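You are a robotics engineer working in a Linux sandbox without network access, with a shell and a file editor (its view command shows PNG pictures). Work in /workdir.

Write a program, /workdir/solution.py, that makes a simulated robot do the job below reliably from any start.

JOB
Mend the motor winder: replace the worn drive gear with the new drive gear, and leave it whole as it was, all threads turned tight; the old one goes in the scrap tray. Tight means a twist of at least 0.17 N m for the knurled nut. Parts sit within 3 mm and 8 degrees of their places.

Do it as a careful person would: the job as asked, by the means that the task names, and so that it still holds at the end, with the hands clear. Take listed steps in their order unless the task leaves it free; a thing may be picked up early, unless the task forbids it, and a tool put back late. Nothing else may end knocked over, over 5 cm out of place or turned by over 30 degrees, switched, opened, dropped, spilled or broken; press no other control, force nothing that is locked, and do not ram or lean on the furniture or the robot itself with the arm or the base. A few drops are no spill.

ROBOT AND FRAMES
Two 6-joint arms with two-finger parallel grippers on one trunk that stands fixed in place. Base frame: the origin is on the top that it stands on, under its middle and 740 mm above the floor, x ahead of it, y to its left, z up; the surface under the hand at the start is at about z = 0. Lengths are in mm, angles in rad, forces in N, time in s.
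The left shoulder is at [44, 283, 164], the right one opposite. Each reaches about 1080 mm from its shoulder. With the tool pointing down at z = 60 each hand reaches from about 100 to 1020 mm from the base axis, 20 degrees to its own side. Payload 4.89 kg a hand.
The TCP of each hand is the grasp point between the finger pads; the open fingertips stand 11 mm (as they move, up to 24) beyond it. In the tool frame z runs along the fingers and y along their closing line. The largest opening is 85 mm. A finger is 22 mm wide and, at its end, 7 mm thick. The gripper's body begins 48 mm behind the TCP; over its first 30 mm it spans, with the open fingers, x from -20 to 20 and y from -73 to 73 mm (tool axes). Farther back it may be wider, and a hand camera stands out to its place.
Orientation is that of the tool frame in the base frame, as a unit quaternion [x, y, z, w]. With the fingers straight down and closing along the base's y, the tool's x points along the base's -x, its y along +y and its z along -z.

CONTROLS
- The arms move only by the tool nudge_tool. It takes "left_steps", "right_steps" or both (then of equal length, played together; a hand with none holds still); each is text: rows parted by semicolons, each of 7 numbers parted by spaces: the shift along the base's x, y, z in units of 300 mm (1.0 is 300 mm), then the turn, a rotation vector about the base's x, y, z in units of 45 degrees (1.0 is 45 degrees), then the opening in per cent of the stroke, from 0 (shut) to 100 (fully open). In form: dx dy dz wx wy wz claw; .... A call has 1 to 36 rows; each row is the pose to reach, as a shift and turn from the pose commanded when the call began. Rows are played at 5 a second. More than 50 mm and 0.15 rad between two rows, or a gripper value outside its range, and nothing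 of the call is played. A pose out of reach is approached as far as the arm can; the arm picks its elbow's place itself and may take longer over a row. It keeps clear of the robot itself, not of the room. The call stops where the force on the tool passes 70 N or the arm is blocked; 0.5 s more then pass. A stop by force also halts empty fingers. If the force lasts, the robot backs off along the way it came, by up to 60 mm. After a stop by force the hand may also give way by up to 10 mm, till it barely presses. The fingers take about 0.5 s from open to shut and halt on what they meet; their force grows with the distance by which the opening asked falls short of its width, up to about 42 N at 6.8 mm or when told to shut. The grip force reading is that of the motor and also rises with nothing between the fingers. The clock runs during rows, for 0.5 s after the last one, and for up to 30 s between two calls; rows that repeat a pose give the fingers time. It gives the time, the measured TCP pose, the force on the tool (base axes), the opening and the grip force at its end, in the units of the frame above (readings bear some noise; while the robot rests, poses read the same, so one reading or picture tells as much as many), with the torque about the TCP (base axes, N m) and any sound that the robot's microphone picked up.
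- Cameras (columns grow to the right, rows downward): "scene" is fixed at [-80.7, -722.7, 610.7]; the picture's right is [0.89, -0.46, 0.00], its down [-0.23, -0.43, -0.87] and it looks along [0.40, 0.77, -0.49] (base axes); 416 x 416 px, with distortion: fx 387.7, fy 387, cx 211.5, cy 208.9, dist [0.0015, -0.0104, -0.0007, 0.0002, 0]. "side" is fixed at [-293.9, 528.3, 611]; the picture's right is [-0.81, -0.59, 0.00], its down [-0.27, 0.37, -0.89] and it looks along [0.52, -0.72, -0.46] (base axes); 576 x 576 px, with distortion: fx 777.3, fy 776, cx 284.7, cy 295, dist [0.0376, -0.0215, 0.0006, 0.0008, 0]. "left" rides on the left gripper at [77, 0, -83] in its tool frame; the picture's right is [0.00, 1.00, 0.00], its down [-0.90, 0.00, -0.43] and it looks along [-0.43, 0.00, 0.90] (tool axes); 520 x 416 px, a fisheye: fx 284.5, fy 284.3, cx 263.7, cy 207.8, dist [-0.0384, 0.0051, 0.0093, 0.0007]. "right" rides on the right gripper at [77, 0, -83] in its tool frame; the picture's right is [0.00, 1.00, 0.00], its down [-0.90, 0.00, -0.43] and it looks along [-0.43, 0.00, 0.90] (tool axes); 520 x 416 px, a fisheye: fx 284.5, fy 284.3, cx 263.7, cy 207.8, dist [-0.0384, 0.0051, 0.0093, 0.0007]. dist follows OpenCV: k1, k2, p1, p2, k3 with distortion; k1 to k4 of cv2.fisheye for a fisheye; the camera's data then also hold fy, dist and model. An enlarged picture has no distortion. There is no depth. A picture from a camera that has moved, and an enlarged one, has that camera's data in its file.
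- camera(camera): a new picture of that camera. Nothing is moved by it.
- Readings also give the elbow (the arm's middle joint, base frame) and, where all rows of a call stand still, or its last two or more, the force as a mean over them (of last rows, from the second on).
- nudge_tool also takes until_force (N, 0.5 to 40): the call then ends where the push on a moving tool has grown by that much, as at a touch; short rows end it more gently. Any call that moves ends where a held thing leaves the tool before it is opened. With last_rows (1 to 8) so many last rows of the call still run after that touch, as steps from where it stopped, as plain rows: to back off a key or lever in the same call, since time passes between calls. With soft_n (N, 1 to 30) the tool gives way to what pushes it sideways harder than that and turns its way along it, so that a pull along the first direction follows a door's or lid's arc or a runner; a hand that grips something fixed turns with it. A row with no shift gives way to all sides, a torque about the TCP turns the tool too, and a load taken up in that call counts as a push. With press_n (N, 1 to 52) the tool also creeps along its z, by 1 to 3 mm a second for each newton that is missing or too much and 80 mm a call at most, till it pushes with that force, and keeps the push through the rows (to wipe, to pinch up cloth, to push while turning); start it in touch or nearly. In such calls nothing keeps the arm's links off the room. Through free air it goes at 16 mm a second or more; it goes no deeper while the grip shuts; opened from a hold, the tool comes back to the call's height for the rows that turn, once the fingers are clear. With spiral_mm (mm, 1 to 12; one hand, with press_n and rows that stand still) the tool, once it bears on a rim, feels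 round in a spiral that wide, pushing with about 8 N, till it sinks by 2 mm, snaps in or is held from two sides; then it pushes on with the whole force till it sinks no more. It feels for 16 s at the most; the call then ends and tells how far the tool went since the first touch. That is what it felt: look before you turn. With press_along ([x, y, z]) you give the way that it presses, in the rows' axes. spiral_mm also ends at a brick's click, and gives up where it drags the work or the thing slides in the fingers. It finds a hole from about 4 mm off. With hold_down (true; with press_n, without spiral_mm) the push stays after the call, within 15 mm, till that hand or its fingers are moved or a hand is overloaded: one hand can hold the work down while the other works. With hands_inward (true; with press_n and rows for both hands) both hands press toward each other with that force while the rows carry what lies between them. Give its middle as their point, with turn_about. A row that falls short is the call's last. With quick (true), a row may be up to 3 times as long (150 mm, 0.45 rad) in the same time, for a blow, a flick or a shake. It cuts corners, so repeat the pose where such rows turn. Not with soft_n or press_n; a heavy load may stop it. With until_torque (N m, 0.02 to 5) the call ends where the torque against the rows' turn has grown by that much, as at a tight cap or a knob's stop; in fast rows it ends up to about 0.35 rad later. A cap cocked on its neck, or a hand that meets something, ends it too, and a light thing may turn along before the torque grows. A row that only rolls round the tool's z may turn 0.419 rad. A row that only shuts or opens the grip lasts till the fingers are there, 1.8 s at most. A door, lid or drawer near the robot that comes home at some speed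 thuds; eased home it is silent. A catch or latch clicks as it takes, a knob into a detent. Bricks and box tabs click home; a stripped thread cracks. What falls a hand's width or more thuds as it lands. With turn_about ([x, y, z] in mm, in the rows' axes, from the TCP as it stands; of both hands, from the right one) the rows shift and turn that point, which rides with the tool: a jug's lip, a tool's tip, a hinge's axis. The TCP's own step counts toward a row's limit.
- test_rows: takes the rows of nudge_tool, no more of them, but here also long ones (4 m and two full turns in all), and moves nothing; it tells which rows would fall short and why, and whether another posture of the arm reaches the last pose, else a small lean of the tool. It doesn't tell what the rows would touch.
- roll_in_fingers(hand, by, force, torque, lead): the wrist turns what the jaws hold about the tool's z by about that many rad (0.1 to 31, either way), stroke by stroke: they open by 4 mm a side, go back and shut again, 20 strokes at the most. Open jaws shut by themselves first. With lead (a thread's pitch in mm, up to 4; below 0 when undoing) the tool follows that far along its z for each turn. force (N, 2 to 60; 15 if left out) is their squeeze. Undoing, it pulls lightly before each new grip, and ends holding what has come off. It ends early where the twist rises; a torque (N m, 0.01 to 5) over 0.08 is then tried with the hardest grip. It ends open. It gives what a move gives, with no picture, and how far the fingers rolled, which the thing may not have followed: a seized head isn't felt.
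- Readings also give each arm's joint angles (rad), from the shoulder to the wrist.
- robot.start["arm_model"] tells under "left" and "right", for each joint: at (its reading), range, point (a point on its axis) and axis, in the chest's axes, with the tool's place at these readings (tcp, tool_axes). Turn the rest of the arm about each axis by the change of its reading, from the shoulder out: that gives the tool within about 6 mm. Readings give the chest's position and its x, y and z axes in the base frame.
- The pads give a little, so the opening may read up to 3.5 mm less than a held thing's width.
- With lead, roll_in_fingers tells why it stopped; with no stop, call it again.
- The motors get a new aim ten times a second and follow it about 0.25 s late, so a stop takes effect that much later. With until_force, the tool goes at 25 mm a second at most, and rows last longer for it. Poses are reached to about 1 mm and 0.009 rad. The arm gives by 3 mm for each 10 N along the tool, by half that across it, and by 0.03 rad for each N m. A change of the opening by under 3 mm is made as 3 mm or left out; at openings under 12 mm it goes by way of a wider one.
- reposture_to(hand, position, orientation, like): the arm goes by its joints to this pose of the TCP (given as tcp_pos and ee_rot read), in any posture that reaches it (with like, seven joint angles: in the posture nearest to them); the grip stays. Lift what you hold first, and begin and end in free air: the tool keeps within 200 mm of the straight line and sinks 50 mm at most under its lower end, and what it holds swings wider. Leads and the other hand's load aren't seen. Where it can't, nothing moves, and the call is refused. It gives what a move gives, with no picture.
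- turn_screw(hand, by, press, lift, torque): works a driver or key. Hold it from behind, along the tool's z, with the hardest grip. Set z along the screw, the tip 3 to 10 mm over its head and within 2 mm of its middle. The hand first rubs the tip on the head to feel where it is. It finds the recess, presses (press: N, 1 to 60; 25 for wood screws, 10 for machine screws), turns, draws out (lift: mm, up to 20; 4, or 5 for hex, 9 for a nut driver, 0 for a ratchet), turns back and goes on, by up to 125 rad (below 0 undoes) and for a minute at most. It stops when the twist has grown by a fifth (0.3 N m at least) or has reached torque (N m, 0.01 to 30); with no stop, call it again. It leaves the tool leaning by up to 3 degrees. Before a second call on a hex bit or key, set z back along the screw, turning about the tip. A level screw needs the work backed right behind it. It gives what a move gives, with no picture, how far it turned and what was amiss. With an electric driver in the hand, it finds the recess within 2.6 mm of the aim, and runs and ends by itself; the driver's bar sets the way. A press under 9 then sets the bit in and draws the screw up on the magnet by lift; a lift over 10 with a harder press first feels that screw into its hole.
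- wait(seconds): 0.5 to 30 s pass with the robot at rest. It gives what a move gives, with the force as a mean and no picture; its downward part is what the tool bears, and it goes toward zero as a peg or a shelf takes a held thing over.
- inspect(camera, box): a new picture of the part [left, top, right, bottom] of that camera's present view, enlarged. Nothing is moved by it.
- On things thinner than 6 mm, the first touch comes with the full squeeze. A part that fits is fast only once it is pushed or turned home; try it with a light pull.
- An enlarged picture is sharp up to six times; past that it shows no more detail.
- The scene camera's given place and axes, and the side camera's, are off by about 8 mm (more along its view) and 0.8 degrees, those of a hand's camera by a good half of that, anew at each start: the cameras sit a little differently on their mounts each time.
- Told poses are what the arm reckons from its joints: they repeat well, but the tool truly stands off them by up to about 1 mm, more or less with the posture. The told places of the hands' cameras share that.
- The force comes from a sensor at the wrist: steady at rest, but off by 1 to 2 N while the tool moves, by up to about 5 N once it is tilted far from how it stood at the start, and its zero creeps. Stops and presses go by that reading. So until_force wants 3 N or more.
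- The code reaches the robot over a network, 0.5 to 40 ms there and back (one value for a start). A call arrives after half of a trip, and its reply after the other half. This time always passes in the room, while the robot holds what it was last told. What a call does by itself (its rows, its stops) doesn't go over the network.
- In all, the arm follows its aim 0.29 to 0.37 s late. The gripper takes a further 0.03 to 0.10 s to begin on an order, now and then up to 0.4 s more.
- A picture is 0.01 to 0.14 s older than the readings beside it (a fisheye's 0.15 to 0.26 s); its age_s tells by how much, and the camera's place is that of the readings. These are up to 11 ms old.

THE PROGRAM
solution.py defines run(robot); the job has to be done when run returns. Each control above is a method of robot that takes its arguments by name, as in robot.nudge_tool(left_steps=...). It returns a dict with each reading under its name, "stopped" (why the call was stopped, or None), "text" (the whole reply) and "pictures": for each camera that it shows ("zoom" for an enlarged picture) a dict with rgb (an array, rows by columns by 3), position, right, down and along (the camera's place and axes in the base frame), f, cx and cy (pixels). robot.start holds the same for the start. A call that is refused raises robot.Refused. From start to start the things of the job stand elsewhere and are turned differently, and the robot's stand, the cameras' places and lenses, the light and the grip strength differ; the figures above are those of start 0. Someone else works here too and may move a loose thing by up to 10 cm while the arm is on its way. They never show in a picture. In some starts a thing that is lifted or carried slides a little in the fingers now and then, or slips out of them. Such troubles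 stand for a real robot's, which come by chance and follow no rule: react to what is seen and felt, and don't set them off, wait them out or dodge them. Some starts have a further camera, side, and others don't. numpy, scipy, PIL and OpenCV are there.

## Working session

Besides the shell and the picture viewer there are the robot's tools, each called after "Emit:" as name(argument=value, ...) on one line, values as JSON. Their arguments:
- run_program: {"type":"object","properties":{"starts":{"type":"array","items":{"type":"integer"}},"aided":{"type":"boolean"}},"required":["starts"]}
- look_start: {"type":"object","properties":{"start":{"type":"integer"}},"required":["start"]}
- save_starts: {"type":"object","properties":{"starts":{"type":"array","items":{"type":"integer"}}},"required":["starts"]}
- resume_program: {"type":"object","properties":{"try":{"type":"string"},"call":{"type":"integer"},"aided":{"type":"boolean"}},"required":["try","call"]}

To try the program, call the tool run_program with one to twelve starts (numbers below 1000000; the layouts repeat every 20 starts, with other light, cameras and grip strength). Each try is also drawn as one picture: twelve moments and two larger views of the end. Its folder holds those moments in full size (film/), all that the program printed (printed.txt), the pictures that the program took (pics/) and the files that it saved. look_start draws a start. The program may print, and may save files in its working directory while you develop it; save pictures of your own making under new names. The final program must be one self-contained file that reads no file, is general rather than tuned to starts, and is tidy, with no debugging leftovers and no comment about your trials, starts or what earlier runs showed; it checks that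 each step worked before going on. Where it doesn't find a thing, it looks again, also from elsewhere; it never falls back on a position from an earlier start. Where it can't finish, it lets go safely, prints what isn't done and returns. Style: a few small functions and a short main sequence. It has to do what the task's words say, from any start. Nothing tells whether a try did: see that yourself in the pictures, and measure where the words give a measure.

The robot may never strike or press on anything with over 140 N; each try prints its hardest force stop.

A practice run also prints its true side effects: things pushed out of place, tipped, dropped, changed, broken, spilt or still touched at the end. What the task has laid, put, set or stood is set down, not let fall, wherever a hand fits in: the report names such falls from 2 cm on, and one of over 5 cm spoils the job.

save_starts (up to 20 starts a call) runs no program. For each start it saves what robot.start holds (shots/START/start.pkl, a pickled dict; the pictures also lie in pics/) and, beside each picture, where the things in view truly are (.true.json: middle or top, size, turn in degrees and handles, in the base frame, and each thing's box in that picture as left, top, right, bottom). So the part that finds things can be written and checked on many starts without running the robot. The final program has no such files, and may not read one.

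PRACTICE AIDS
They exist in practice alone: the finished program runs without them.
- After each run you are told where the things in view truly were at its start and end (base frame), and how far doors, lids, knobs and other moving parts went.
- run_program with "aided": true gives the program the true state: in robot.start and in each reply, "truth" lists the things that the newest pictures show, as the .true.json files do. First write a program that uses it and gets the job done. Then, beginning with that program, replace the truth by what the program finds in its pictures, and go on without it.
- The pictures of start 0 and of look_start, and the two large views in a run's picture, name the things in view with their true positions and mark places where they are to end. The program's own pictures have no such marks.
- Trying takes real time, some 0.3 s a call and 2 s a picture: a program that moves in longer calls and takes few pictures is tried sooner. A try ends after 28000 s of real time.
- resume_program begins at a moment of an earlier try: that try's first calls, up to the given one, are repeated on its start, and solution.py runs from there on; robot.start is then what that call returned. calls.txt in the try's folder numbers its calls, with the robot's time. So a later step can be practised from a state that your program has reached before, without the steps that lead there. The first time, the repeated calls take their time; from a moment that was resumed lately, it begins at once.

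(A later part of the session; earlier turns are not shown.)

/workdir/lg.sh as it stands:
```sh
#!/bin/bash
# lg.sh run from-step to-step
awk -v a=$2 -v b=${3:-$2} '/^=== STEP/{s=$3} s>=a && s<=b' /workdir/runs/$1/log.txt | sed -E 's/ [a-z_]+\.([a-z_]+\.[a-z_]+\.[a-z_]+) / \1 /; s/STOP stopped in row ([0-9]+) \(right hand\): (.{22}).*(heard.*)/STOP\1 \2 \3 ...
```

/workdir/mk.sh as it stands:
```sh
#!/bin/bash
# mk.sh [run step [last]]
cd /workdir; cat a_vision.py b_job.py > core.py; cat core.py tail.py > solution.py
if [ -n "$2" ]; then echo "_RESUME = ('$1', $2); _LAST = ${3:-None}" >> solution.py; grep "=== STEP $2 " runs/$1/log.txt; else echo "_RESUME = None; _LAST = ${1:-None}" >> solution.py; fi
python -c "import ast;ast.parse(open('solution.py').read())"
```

Emit:
resume_program(try="021_start127", call=204, aided=true)

```text
start 127: the program ran to its end; ended at 522 s after 53 calls; force stops 0; side effects: none; picture: runs/023_start127/film.png
truly, at the start (base frame, mm): double gear middle [202.0, -30.0, 56.0], turned -90.0 degrees; new drive gear middle [266.0, -208.0, 22.0], turned -35.0 degrees; winder cover middle [202.0, -40.0, 76.0], turned -90.0 degrees; winder crank middle [197.0, -62.0, 104.0], turned 180.0 degrees; knurled nut middle [202.0, 32.0, 77.0], turned -90.0 degrees; knurled nut middle [202.0, -112.0, 77.0], turned -90.0 degrees; worn drive gear middle [202.0, -62.0, 77.0], turned -90.0 degrees; scrap tray top [251.0, 132.0, 4.0], turned -106.0 degrees; winder leaflet middle [427.0, 55.0, 133.0], turned -90.0 degrees; clamp bar middle [407.0, -365.0, 16.0], turned 0.0 degrees; clamp bar middle [357.0, -365.0, 16.0], turned 0.0 degrees
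truly, at the end (base frame, mm): double gear middle [202.0, -30.0, 56.0], turned -90.0 degrees; new drive gear middle [266.0, -208.0, 22.0], turned -35.0 degrees; winder cover middle [92.0, -129.0, 15.0], turned -135.0 degrees; winder crank middle [288.0, -130.0, 16.0], turned -150.0 degrees; knurled nut middle [139.0, 85.0, 7.0], turned 67.0 degrees; knurled nut middle [332.0, -192.0, 7.0], turned -53.0 degrees; worn drive gear middle [202.0, -62.0, 77.0], turned -90.0 degrees; scrap tray top [251.0, 132.0, 4.0], turned -106.0 degrees; winding hook middle [202.0, 2.0, 38.0], turned to 0.0 degrees (shut 0.0, open 360.0); wing rib middle [242.0, -328.0, 18.0], turned -90.0 degrees; root rib middle [242.0, -355.0, 18.0], turned -90.0 degrees; wing rib middle [242.0, -382.0, 18.0], turned -90.0 degrees; root rib middle [242.0, -409.0, 18.0], turned -90.0 degrees; wing rib middle [242.0, -436.0, 18.0], turned -90.0 degrees; scrap tray middle [251.0, 132.0, 15.0], turned -106.0 degrees; clamp bar middle [357.0, -365.0, 16.0], turned 0.0 degrees
truly, parts that move: winding hook turns from 0 (shut) to 360 (open) degrees: 0 at the start, 0 to 0 on the way, 0 at the end
Trying again: the cover is not where it should be.
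Trying again: the hand did not get to its place.
step 4 call 237 <run_path>.Trouble: the hand did not get to its place
```

```bash
cd /workdir && W=190 ./lg.sh 023_start127 4 4 | grep -v "find.look\|survey" | head -90;  ./mk.sh 021_start134 7 8
```

```text
=== STEP 4 park cover after call 184 cpu 2
185 take.travel.go t371 202.4 -40.5 150.7 y90.0 t(0.1 -0.1) F [-0.7,0.3,-0.3] Tz -0.01 op 35.8   
186 go_over.choose.reaches TEST every row is in reach
    CHOSE of 2 202.2 -20.0 97.1 y90.0 t(0.0 0.0) w 24.1 room 11.0 lean 0
187 go_over.travel.go t373 202.4 -19.3 149.5 y90.0 t(-0.1 0.1) F [-0.2,0.4,-0.1] Tz 0.01 op 38.7   
189 sees.look.look PIC winder co [61,-70,8] y-95.0 t171 f-14.0
    FIT COVER 0.31 192.7 -40.1 66.0 y0.1 t(-0.0 0.0)  from guess -9.5 -0.1 0.0 y0.0 t(-0.0 0.0)  in hand -20.5 9.8 -83.6 y-90.0 t(0.2 0.1)
    FIND cover last 202.2 -40.0 66.0 y0.0 t(-0.0 0.0)
190 find.travel.go t377 202.0 -40.3 230.3 y-0.1 t(0.0 -0.1) F [-0.3,0.6,-0.5] Tz 0.0 op 38.7   
193 find.travel.go t381 201.9 -40.3 229.9 y90.3 t(-0.3 0.2) F [-0.6,1.1,-0.2] Tz -0.01 op 38.7   
196 find.travel.go t385 201.9 -39.5 229.7 y179.9 t(-0.0 0.2) F [0.3,0.3,-0.7] Tz 0.01 op 38.7   
208 find.travel.go t449 130.2 -72.5 229.8 y-0.1 t(-0.1 0.2) F [0.1,0.6,0.1] Tz 0.02 op 38.7   
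211 find.travel.go t453 129.7 -72.1 229.7 y90.1 t(0.2 -0.2) F [-0.7,0.1,-0.2] Tz 0.0 op 38.7   
214 find.travel.go t457 129.6 -72.5 229.9 y180.0 t(-0.3 -0.0) F [0.3,0.1,-0.2] Tz 0.0 op 38.7   
    FOUND cover [ 61.  -70.    9.1] tilt 171 cpu 106
217 take.travel.go t489 202.2 -40.8 150.6 y180.0 t(0.2 0.1) F [-0.2,-0.1,-0.3] Tz 0.01 op 38.7   
218 go_over.choose.reaches TEST every row is in reach
    CHOSE of 8 60.8 -73.9 34.3 y85.5 t(0.2 -8.8) w 34 room -15.8 lean 180
219 go_over.travel.go t493 60.4 -81.0 149.6 y85.5 t(0.2 -8.8) F [-0.8,0.3,0.4] Tz -0.01 op 48.0   
221 sees.look.look PIC winder co [61,-70,8] y-95.0 t171 f-14.0
    FIT COVER 0.87 60.7 -71.3 18.2 y-4.5 t(0.0 -179.2)  from guess 0.2 0.1 0.0 y0.0 t(0.0 -0.0)  in hand -10.4 -0.3 -131.5 y-90.2 t(0.0 179.9)
222 go_over.choose.reaches TEST every row is in reach
    CHOSE of 8 60.6 -73.8 34.3 y85.5 t(0.2 -8.8) w 34 room -16.0 lean 180
223 go_over.travel.go t495 60.4 -80.9 149.8 y85.7 t(0.2 -8.8) F [-0.7,0.2,0.4] Tz -0.01 op 48.0   
224 take.approach.feel t499 60.0 -82.7 83.9 y85.1 t(0.3 -8.7) F [-0.2,-0.2,0.7] Tz 0.0 op 48.0 {'force': 8}  
225 take.approach.feel t501 60.8 -76.9 56.6 y85.7 t(-0.2 -8.4) F [-0.6,0.1,-0.5] Tz 0.0 op 48.0 {'force': 8}  
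227 sees.look.look PIC winder co [61,-70,8] y-95.0 t171 f-14.0
    FIT COVER 0.90 60.8 -71.5 18.2 y-4.5 t(0.0 -179.2)  from guess -0.1 -0.2 -0.0 y0.0 t(-0.0 -0.0)  in hand -0.3 0.6 -38.7 y-90.3 t(0.0 -179.7)
228 take.approach.feel t505 60.2 -75.7 48.2 y85.6 t(0.3 -8.6) F [0.3,-0.1,0.5] Tz 0.01 op 48.0 {'force': 8}  
229 take.approach.feel t507 60.8 -74.4 33.7 y85.1 t(0.1 -9.0) F [-0.2,-0.7,-0.4] Tz 0.0 op 48.0 {'force': 8}  
230 shut_on.shut.open t509 60.8 -74.4 33.7 y85.1 t(0.1 -9.0) F [-0.1,-0.5,-0.2] Tz -0.01 op 33.9   
231 take.feel t512 60.9 -74.3 58.6 y85.2 t(0.1 -9.0) F [-0.5,0.1,-0.5] Tz -0.02 op 33.9 {'force': 12}  
232 take.rise.go t513 61.0 -74.2 150.7 y85.1 t(0.1 -9.0) F [-0.4,-0.6,-1.4] Tz -0.02 op 33.9   
233 park.reaches TEST every row is in reach
234 set_down.travel.go t518 120.4 -151.2 149.0 y63.0 t(59.9 -3.3) F [15.6,18.4,-9.7] Tz -0.12 op 33.9   the right upper arm leant on something,up to 22 N
235 let_go.feel t518 121.2 -149.2 148.6 y62.7 t(59.7 -3.7) F [6.4,7.3,-6.8] Tz -0.16 op 33.9 {'force': 4} STOP2 the force on the tool 
236 let_go.open t521 121.0 -147.7 147.8 y62.4 t(59.8 -3.5) F [1.0,-1.4,-1.2] Tz -0.05 op 48.0   the right upper arm leant on something,up to 10 N heard: thud
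    FIND cover last 108.8 -143.7 141.3 y-29.8 t(1.2 -119.9)
237 find.travel.go t522 121.1 -150.5 159.4 y53.7 t(52.4 -1.9) F [1.1,-1.2,-2.0] Tz -0.02 op 48.0   right hand out of reach,approached as far as the arm can: row 3 (row 3: the arm would meet 
Traceback (most recent call last):
  File "solution.py",line 1037,in bring
    self.park(part)
    ~~~~~~~~~^^^^^^
  File "solution.py",line 922,in park
    if self.set_down(part,spot,0,tolerance):
       ~~~~~~~~~~~~~^^^^^^^^^^^^^^^^^^^^^^^^^^
  File "solution.py",line 905,in set_down
    hand.travel(goal)
    ~~~~~~~~~~~^^^^^^
  File "solution.py",line 510,in travel
    self.go(raised(goal,max(goal[2,3],CARRY_HEIGHT)))
    ~~~~~~~^^^^^^^^^^^^^^^^^^^^^^^^^^^^^^^^^^^^^^^^^^^^^
  File "solution.py",line 501,in go
    raise Trouble("the hand did not get to its place")
<run_path>.Trouble: the hand did not get to its place

During handling of the above exception,another exception occurred:

Traceback (most recent call last):
  File "solution.py",line 1173,in run
    step(*arguments)
    ~~~~^^^^^^^^^^^^
  File "solution.py",line 1045,in bring
    self.find(part)
    ~~~~~~~~~^^^^^^
  File "solution.py",line 1139,in _find
    _say('    FIND',thing.name,'last',_p(thing.pose)); _find0(job,thing); _say('    FOUND',thing.name,thing.middle.round(1),'tilt %.0f' % tilt(thing.pose),'cpu %.0f' % _time.process_time())
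                                                          ~~~~~~^^^^^^^^^^^^
  File "solution.py",line 833,in find
    self.hand.travel(pose(*np.clip(place[:2],[130,-150],[330,110]),230,yaw))
    ~~~~~~~~~~~~~~~~^^^^^^^^^^^^^^^^^^^^^^^^^^^^^^^^^^^^^^^^^^^^^^^^^^^^^^^^^^^^^^
  File "solution.py",line 510,in travel
    self.go(raised(goal,max(goal[2,3],CARRY_HEIGHT)))
    ~~~~~~~^^^^^^^^^^^^^^^^^^^^^^^^^^^^^^^^^^^^^^^^^^^^^
  File "solution.py",line 501,in go
    raise Trouble("the hand did not get to its place")
<run_path>.Trouble: the hand did not get to its place

=== STEP 7 fit cover after call 498 cpu 396
```

Emit:
resume_program(try="021_start134", call=515, aided=true)

```text
start 134: the program ran to its end; ended at 1567 s after 221 calls; force stops 0; side effects: none; picture: runs/024_start134/film.png
truly, at the start (base frame, mm): double gear middle [202.0, -30.0, 56.0], turned -90.0 degrees; new drive gear middle [302.0, 54.0, 22.0], turned 56.0 degrees; winder cover middle [202.0, -40.0, 76.0], turned -90.0 degrees; winder crank middle [197.0, -62.0, 104.0], turned 180.0 degrees; knurled nut middle [202.0, 32.0, 77.0], turned -90.0 degrees; knurled nut middle [202.0, -112.0, 77.0], turned -90.0 degrees; worn drive gear middle [202.0, -62.0, 77.0], turned -90.0 degrees; scrap tray top [254.0, 181.0, 4.0], turned -69.0 degrees; winder leaflet middle [478.0, -28.0, 133.0], turned -96.0 degrees; scrap tray middle [254.0, 181.0, 15.0], turned -69.0 degrees; clamp bar middle [407.0, -365.0, 16.0], turned 0.0 degrees
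truly, at the end (base frame, mm): double gear middle [202.0, -30.0, 56.0], turned -90.0 degrees; new drive gear middle [202.0, -62.0, 77.0], turned 90.0 degrees; winder cover middle [231.0, 95.0, 8.0], turned -174.0 degrees; winder crank middle [273.0, -205.0, 16.0], turned 120.0 degrees; knurled nut middle [273.0, -31.0, 7.0], turned 67.0 degrees; knurled nut middle [308.0, -132.0, 7.0], turned 15.0 degrees; worn drive gear middle [254.0, 183.0, 26.0], turned -46.0 degrees; scrap tray top [255.0, 183.0, 4.0], turned -70.0 degrees; winding hook middle [202.0, 2.0, 38.0], turned to 0.3 degrees (shut 0.0, open 360.0); scrap tray middle [255.0, 183.0, 15.0], turned -70.0 degrees; winder leaflet middle [478.0, -28.0, 133.0], turned -96.0 degrees
truly, parts that move: winding hook turns from 0 (shut) to 360 (open) degrees: 0 at the start, 0 to 0.3 on the way, 0.3 at the end
Trying again: the cover is not where it should be.
Trying again: the cover is not where it should be.
Trying again: the hand met something on its way down.
Trying again: the hand met something on its way down.
Trying again: the hand met something on its way down.
Trying again: the hand met something on its way down.
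step 7 call 719 <run_path>.Trouble: the cover could not be brought to its place
```

```bash
cd /workdir && W=170 ./lg.sh 024_start134 7 7 | grep -v "find.look\|survey\|find.travel\|go_over\|TEST every" | head -120
```

```text
=== STEP 7 fit cover after call 498 cpu 3
499 take.travel.go t1021 201.5 -39.5 150.1 y60.3 t(0.4 0.2) F [-0.6,-0.4,-0.2] Tz -0.02 op 23.9   
    CHOSE of 8 128.4 132.1 31.1 y60.2 t(0.0 -0.0) w 24.1 room 34.2 lean 0
503 sees.look.look PIC winder co [161,108,11] y-112.0 t167 f-14.0
    FIT COVER 0.06 128.9 114.0 0.0 y-25.2 t(0.0 0.0)  from guess 9.4 4.6 0.0 y4.6 t(-0.0 0.0)  in hand -15.5 -9.0 -149.8 y-85.4 t(-0.1 0.2)
    FIND cover last 118.5 114.8 0.0 y-29.8 t(0.0 0.0)
    FOUND cover [161.3 107.6  11.7] tilt 166 cpu 90
531 take.travel.go t1133 201.5 -39.6 150.1 y180.1 t(0.0 0.3) F [-0.5,-0.5,0.0] Tz -0.01 op 38.0   
    CHOSE of 4 155.6 105.7 36.5 y66.3 t(-10.0 -9.1) w 34 room 14.9 lean 180
535 sees.look.look PIC winder co [161,108,11] y-112.0 t167 f-14.0
    FIT COVER 0.84 158.9 106.9 20.7 y-22.1 t(1.2 169.4)  from guess 0.3 -0.1 -0.1 y0.0 t(0.0 -0.0)  in hand -11.6 11.3 -129.7 y-89.9 t(-0.0 179.7)
    CHOSE of 4 155.3 105.7 36.5 y66.3 t(-10.0 -9.1) w 34 room 15.2 lean 180
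538 take.approach.feel t1143 144.2 102.3 84.8 y65.9 t(-9.9 -8.9) F [-0.8,-0.5,0.4] Tz 0.02 op 48.1 {'force': 8}  
539 take.approach.feel t1145 150.7 103.5 58.2 y66.3 t(-10.2 -9.1) F [-0.6,-1.0,-0.4] Tz 0.03 op 48.1 {'force': 8}  
541 sees.look.look PIC winder co [161,108,11] y-112.0 t167 f-14.0
    FIT COVER 0.70 158.8 106.7 20.6 y-22.1 t(1.2 169.4)  from guess -0.0 -0.2 -0.0 y0.0 t(0.0 -0.0)  in hand 0.1 0.7 -38.5 y-90.1 t(-0.0 -179.6)
542 take.approach.feel t1149 152.6 104.2 50.1 y66.5 t(-9.8 -8.9) F [-1.1,-0.5,-0.2] Tz 0.01 op 48.1 {'force': 8}  
543 take.approach.feel t1152 154.8 105.9 36.4 y66.1 t(-9.7 -9.2) F [-0.3,-0.6,0.2] Tz 0.01 op 48.1 {'force': 8}  
544 shut_on.shut.open t1153 154.7 106.0 36.5 y66.1 t(-9.7 -9.2) F [-0.4,-0.8,0.3] Tz 0.03 op 34.0   
545 take.feel t1156 154.5 105.4 61.5 y66.1 t(-9.6 -9.1) F [-0.7,-0.4,-1.6] Tz -0.01 op 34.0 {'force': 12}  
546 take.rise.go t1157 154.8 105.4 150.0 y66.1 t(-9.6 -9.1) F [-0.7,-0.5,-1.1] Tz -0.01 op 34.0   
548 set_down.travel.go t1161 116.3 144.3 150.2 y60.1 t(60.1 -0.1) F [1.8,0.0,-1.6] Tz 0.12 op 34.0   
549 park.set_down.feel t1166 115.7 144.4 52.7 y60.1 t(60.1 -0.1) F [1.8,0.4,-0.8] Tz 0.16 op 34.0 {'force': 4}  
550 park.set_down.feel t1168 115.6 143.6 34.4 y59.5 t(60.5 0.6) F [1.9,0.3,-1.4] Tz 0.18 op 34.0 {'force': 4}  
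551 set_down.rise.go t1170 116.2 143.6 149.3 y59.6 t(60.4 0.4) F [2.1,0.3,-1.5] Tz 0.17 op 34.0   
553 set_down.travel.go t1171 116.1 96.3 150.7 y89.7 t(60.5 0.5) F [2.0,0.6,-0.4] Tz 0.08 op 34.0   
554 park.set_down.feel t1176 115.5 95.9 52.7 y90.2 t(60.1 -0.4) F [1.5,0.5,-0.2] Tz 0.07 op 34.0 {'force': 4}  
555 park.set_down.feel t1178 116.0 95.9 47.6 y89.8 t(59.8 0.0) F [2.4,-0.4,0.9] Tz 0.02 op 34.0 {'force': 4} STOP5 the force on the tool 
556 park.set_down.open t1179 116.0 95.9 47.7 y89.8 t(59.8 0.0) F [1.7,-0.4,0.4] Tz -0.05 op 46.0   
557 set_down.let_go.go t1180 137.4 95.5 60.5 y89.7 t(59.9 -0.0) F [1.5,0.1,0.5] Tz -0.01 op 46.0   
558 let_go.rise.go t1181 137.8 95.6 148.9 y89.7 t(59.7 -0.0) F [1.7,0.1,0.1] Tz -0.01 op 46.0   
    FIND cover last 102.2 95.7 0.0 y0.2 t(0.0 0.0)
    FOUND cover [74.1 95.5  9.5] tilt 171 cpu 123
568 take.travel.go t1224 201.0 -40.1 150.0 y180.0 t(-0.3 -0.0) F [-0.1,-0.2,-0.2] Tz 0.03 op 46.0   
    CHOSE of 8 72.3 140.9 42.6 y91.7 t(-0.8 -9.0) w 34 room 1.0 lean 180
572 sees.look.look PIC winder co [74,95,8] y-88.0 t171 f-14.0
    FIT COVER 0.60 73.9 94.3 18.6 y1.8 t(0.1 178.6)  from guess 0.2 0.2 0.0 y0.0 t(0.0 -0.0)  in hand -59.6 1.6 -123.2 y-90.4 t(-0.0 179.7)
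    CHOSE of 8 72.2 141.1 42.6 y91.7 t(-0.8 -9.0) w 34 room 0.8 lean 180
575 take.approach.feel t1233 71.6 132.6 92.3 y91.6 t(-0.9 -9.1) F [-0.1,-0.1,-0.2] Tz -0.01 op 49.2 {'force': 8}  
576 take.approach.feel t1235 72.0 138.1 64.1 y91.6 t(-0.9 -9.1) F [-0.5,-0.3,-0.1] Tz -0.01 op 49.2 {'force': 8}  
578 sees.look.look PIC winder co [74,95,8] y-88.0 t171 f-14.0
    FIT COVER 0.39 73.6 94.1 18.6 y1.8 t(0.1 178.6)  from guess 0.3 -0.2 -0.0 y0.0 t(0.0 -0.0)  in hand -50.7 0.5 -38.0 y-90.0 t(-0.0 -179.7)
579 let_go.go t1237 72.3 133.8 89.0 y91.6 t(-0.9 -9.2) F [-0.1,-0.6,-0.5] Tz -0.02 op 49.2   
580 let_go.rise.go t1238 72.3 133.8 150.2 y91.6 t(-0.6 -8.9) F [-0.5,-0.5,-0.3] Tz -0.03 op 49.2   
    FIND cover last 73.9 94.3 18.6 y1.8 t(0.1 178.6)
    FOUND cover [73.7 95.3  8.8] tilt 171 cpu 152
590 take.travel.go t1278 201.7 -40.4 149.9 y180.0 t(-0.3 -0.0) F [-0.4,-0.1,0.0] Tz -0.02 op 49.2   
    CHOSE of 8 72.1 140.7 41.9 y91.8 t(-0.3 -9.0) w 34 room 1.1 lean 180
595 sees.look.look PIC winder co [74,95,8] y-88.0 t171 f-14.0
    FIT COVER 0.82 73.7 94.2 18.0 y1.8 t(0.0 179.1)  from guess -0.0 0.3 0.1 y0.0 t(0.0 -0.0)  in hand -59.8 0.4 -123.9 y-90.2 t(-0.0 179.8)
    CHOSE of 8 72.1 141.1 41.9 y91.8 t(-0.3 -9.0) w 34 room 1.2 lean 180
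599 take.approach.feel t1287 71.8 132.4 91.6 y91.6 t(-0.6 -9.1) F [-0.2,-0.5,-0.1] Tz 0.0 op 49.2 {'force': 8}  
600 take.approach.feel t1289 72.0 137.9 63.6 y91.9 t(-0.3 -8.9) F [-0.1,-0.3,-0.2] Tz 0.0 op 49.2 {'force': 8}  
602 sees.look.look PIC winder co [74,95,8] y-88.0 t171 f-14.0
    FIT COVER 0.61 73.9 93.9 18.0 y1.8 t(0.0 179.1)  from guess -0.2 -0.4 -0.0 y0.0 t(0.0 -0.0)  in hand -50.8 -0.1 -38.4 y-90.1 t(0.0 -180.0)
603 take.approach.feel t1293 71.8 138.0 55.4 y91.9 t(-0.3 -8.9) F [-0.4,-0.5,-0.1] Tz 0.0 op 49.2 {'force': 8}  
604 take.approach.feel t1295 72.9 140.6 41.8 y91.6 t(0.0 -8.9) F [-0.2,-0.1,-0.3] Tz 0.01 op 49.2 {'force': 8}  
605 shut_on.shut.open t1297 73.0 140.5 41.7 y91.5 t(0.0 -8.9) F [-0.6,-0.4,-0.1] Tz -0.01 op 34.0   
606 take.feel t1300 73.1 140.8 66.7 y91.5 t(0.0 -8.9) F [-0.4,-0.5,-1.1] Tz -0.03 op 34.0 {'force': 12}  
607 take.rise.go t1301 73.1 141.0 150.5 y91.5 t(0.0 -8.9) F [-0.1,-0.5,-1.6] Tz -0.04 op 34.0   
609 set_down.travel.go t1306 283.8 72.5 149.7 y0.2 t(60.3 -0.1) F [0.8,-0.4,-2.8] Tz 0.14 op 34.0   
610 park.set_down.feel t1311 283.7 71.4 52.6 y0.2 t(60.3 -0.1) F [1.1,-0.5,-2.9] Tz 0.17 op 34.0 {'force': 4}  
611 park.set_down.feel t1314 284.1 71.9 36.3 y-0.5 t(60.2 0.6) F [0.8,-0.7,-2.8] Tz 0.14 op 34.0 {'force': 4} STOP9 the force on the tool 
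612 park.set_down.open t1315 284.2 72.0 36.6 y-0.5 t(60.3 0.6) F [0.8,-0.1,-0.2] Tz 0.14 op 46.0   
613 set_down.let_go.go t1316 284.3 50.3 47.8 y-0.5 t(60.3 0.6) F [0.6,-0.3,-2.7] Tz 0.1 op 46.0   
614 let_go.rise.go t1317 284.2 50.2 150.8 y-0.5 t(60.0 0.6) F [1.0,-0.1,-2.5] Tz 0.14 op 46.0   
    FIND cover last 234.3 86.2 0.0 y-89.9 t(0.0 0.0)
    FOUND cover [230.9  94.9   8.9] tilt 171 cpu 184
624 take.travel.go t1356 202.0 -40.1 149.6 y179.9 t(0.3 -0.3) F [-0.4,-0.2,0.0] Tz 0.0 op 46.0   
    CHOSE of 8 275.9 100.1 42.1 y5.9 t(-1.0 -9.2) w 34 room -1.6 lean 180
628 sees.look.look PIC winder co [231,95,8] y-174.0 t171 f-14.0
    FIT COVER 0.79 229.8 94.8 18.0 y-83.9 t(0.1 178.4)  from guess -0.1 0.3 0.1 y-0.0 t(-0.0 0.0)  in hand -59.2 0.6 -124.1 y-90.0 t(0.0 -179.8)
    CHOSE of 8 276.2 100.1 42.1 y6.0 t(-1.0 -9.2) w 34 room -1.4 lean 180
631 take.approach.feel t1367 268.5 100.1 90.9 y6.0 t(-0.9 -8.7) F [-0.7,-0.7,0.0] Tz 0.01 op 49.2 {'force': 8}  
632 take.approach.feel t1370 272.9 100.0 63.7 y6.1 t(-1.4 -9.2) F [-0.7,-0.7,0.2] Tz 0.0 op 49.2 {'force': 8}  
634 sees.look.look PIC winder co [231,95,8] y-174.0 t171 f-14.0
    FIT COVER 0.63 229.5 94.4 18.0 y-83.9 t(0.1 178.4)  from guess -0.3 -0.3 -0.0 y-0.0 t(0.0 0.0)  in hand -50.5 0.1 -38.1 y-90.1 t(-0.0 -179.6)
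635 take.approach.feel t1373 273.3 100.1 55.6 y5.6 t(-0.9 -9.3) F [-0.5,-0.7,0.1] Tz 0.0 op 49.2 {'force': 8}  
636 take.approach.feel t1375 274.2 100.1 50.5 y6.2 t(-0.6 -9.0) F [-0.8,-1.1,-0.5] Tz 0.0 op 49.2 {'force': 8} STOP8 the force on the tool 
637 let_go.go t1376 270.7 99.2 75.3 y6.1 t(-1.1 -9.0) F [-0.6,-1.0,-0.5] Tz 0.0 op 49.2   
638 let_go.rise.go t1377 270.8 99.2 149.9 y6.0 t(-1.0 -9.0) F [-0.6,-0.5,-0.4] Tz -0.03 op 49.2   
    FIND cover last 229.5 94.4 18.0 y-83.9 t(0.1 178.4)
    FOUND cover [230.9  95.    8.7] tilt 171 cpu 213
648 take.travel.go t1414 201.7 -40.1 150.2 y180.3 t(-0.2 -0.1) F [-0.6,-0.4,0.2] Tz 0.0 op 49.2   
    CHOSE of 8 251.4 97.5 37.9 y6.0 t(-0.7 -9.1) w 34 room -3.0 lean 180
652 sees.look.look PIC winder co [231,95,8] y-174.0 t171 f-14.0
    FIT COVER 0.89 229.4 94.8 17.8 y-83.9 t(0.1 178.8)  from guess -0.2 -0.0 0.0 y-0.0 t(0.0 0.0)  in hand -35.3 0.1 -128.3 y-89.7 t(-0.0 179.9)
    CHOSE of 8 251.4 97.3 37.9 y6.0 t(-0.7 -9.1) w 34 room -2.8 lean 180
655 take.approach.feel t1426 243.6 97.0 87.5 y6.3 t(-0.6 -8.7) F [-0.7,-0.7,0.2] Tz 0.01 op 49.2 {'force': 8}  
656 take.approach.feel t1428 248.4 96.9 59.2 y5.8 t(-0.7 -9.0) F [-0.4,-0.5,0.2] Tz 0.01 op 49.2 {'force': 8}  
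658 sees.look.look PIC winder co [231,95,8] y-174.0 t171 f-14.0
    FIT COVER 0.82 229.5 94.6 17.8 y-83.9 t(0.1 178.8)  from guess -0.2 0.0 0.0 y0.0 t(0.0 -0.0)  in hand -25.3 0.1 -37.9 y-89.7 t(-0.0 180.0)
659 take.approach.feel t1432 248.8 96.9 52.7 y5.8 t(-1.1 -9.1) F [0.4,-1.2,2.8] Tz 0.0 op 49.2 {'force': 8}  
660 take.approach.feel t1433 249.2 98.3 52.1 y6.2 t(-0.4 -8.9) F [0.5,-0.9,2.6] Tz -0.04 op 47.1 {'force': 8} STOP5 the force on the tool 
661 let_go.go t1434 244.8 96.5 75.6 y6.3 t(-0.7 -8.9) F [-0.6,-0.7,-0.4] Tz -0.01 op 47.1   
662 let_go.rise.go t1435 244.9 96.6 149.9 y6.3 t(-0.7 -8.9) F [-0.2,-0.7,-0.4] Tz 0.0 op 47.1   
    FIND cover last 229.5 94.6 17.8 y-83.9 t(0.1 178.8)
    FOUND cover [231.   95.1   8.7] tilt 171 cpu 253
672 take.travel.go t1476 202.6 -40.1 149.8 y180.1 t(-0.1 -0.2) F [-0.4,-0.5,0.4] Tz -0.01 op 47.1   
    CHOSE of 8 202.4 92.1 30.0 y6.1 t(-0.3 -9.0) w 34 room -2.9 lean 180
676 sees.look.look PIC winder co [231,95,8] y-174.0 t171 f-14.0
    FIT COVER 0.90 229.4 95.1 17.8 y-83.9 t(0.0 179.2)  from guess 0.1 -0.1 -0.0 y0.0 t(0.0 -0.0)  in hand 13.7 -0.4 -136.7 y-90.1 t(-0.0 179.7)
    CHOSE of 8 226.8 94.9 33.9 y6.1 t(-0.3 -9.0) w 34 room -2.9 lean 180
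679 take.approach.feel t1488 219.8 94.4 83.3 y6.2 t(-0.5 -9.1) F [-0.3,-0.5,-0.1] Tz 0.01 op 47.1 {'force': 8}  
680 take.approach.feel t1490 222.7 94.2 55.6 y6.2 t(-0.5 -9.1) F [-0.8,-0.6,0.1] Tz 0.0 op 47.1 {'force': 8}  
682 sees.look.look PIC winder co [231,95,8] y-174.0 t171 f-14.0
    FIT COVER 0.92 229.5 94.3 17.8 y-83.9 t(0.0 179.2)  from guess -0.8 -0.0 0.0 y0.0 t(0.0 -0.0)  in hand 0.8 -0.3 -38.3 y-90.1 t(-0.0 -179.9)
683 take.approach.feel t1494 224.9 95.0 50.4 y6.1 t(0.3 -8.6) F [-2.9,-0.8,6.3] Tz 0.06 op 47.6 {'force': 8}  
684 take.approach.feel t1495 225.0 95.5 50.2 y6.1 t(0.6 -8.9) F [0.6,-1.3,2.0] Tz -0.03 op 47.1 {'force': 8} STOP5 the force on the tool 
685 let_go.go t1496 221.0 93.4 74.0 y6.1 t(-0.5 -8.9) F [-0.6,-0.5,-0.5] Tz -0.03 op 47.1   
686 let_go.rise.go t1497 221.1 92.9 149.7 y6.1 t(-0.5 -8.9) F [-0.7,-0.4,-0.7] Tz -0.03 op 47.1   
    FIND cover last 229.5 94.3 17.8 y-83.9 t(0.0 179.2)
    FOUND cover [230.8  95.    8.9] tilt 171 cpu 284
696 take.travel.go t1536 202.2 -39.6 149.9 y179.8 t(0.2 -0.3) F [-0.5,-0.4,-0.1] Tz -0.02 op 47.1   
    CHOSE of 8 202.2 92.3 30.2 y6.0 t(-0.7 -9.1) w 34 room -3.1 lean 180
700 sees.look.look PIC winder co [231,95,8] y-174.0 t171 f-14.0
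    FIT COVER 0.83 229.6 94.8 18.0 y-83.9 t(0.1 178.7)  from guess -0.2 0.2 0.0 y-0.0 t(0.0 0.0)  in hand 14.1 0.2 -136.5 y-90.1 t(-0.0 179.9)
    CHOSE of 8 202.4 92.1 30.2 y6.0 t(-0.7 -9.1) w 34 room -2.9 lean 180
703 take.approach.feel t1548 195.1 92.0 79.8 y6.0 t(-0.7 -9.2) F [-0.7,-0.7,0.1] Tz 0.01 op 47.1 {'force': 8}  
704 take.approach.feel t1550 198.8 92.4 51.9 y6.0 t(-0.7 -8.5) F [-0.4,-0.8,0.1] Tz 0.02 op 47.1 {'force': 8}  
```

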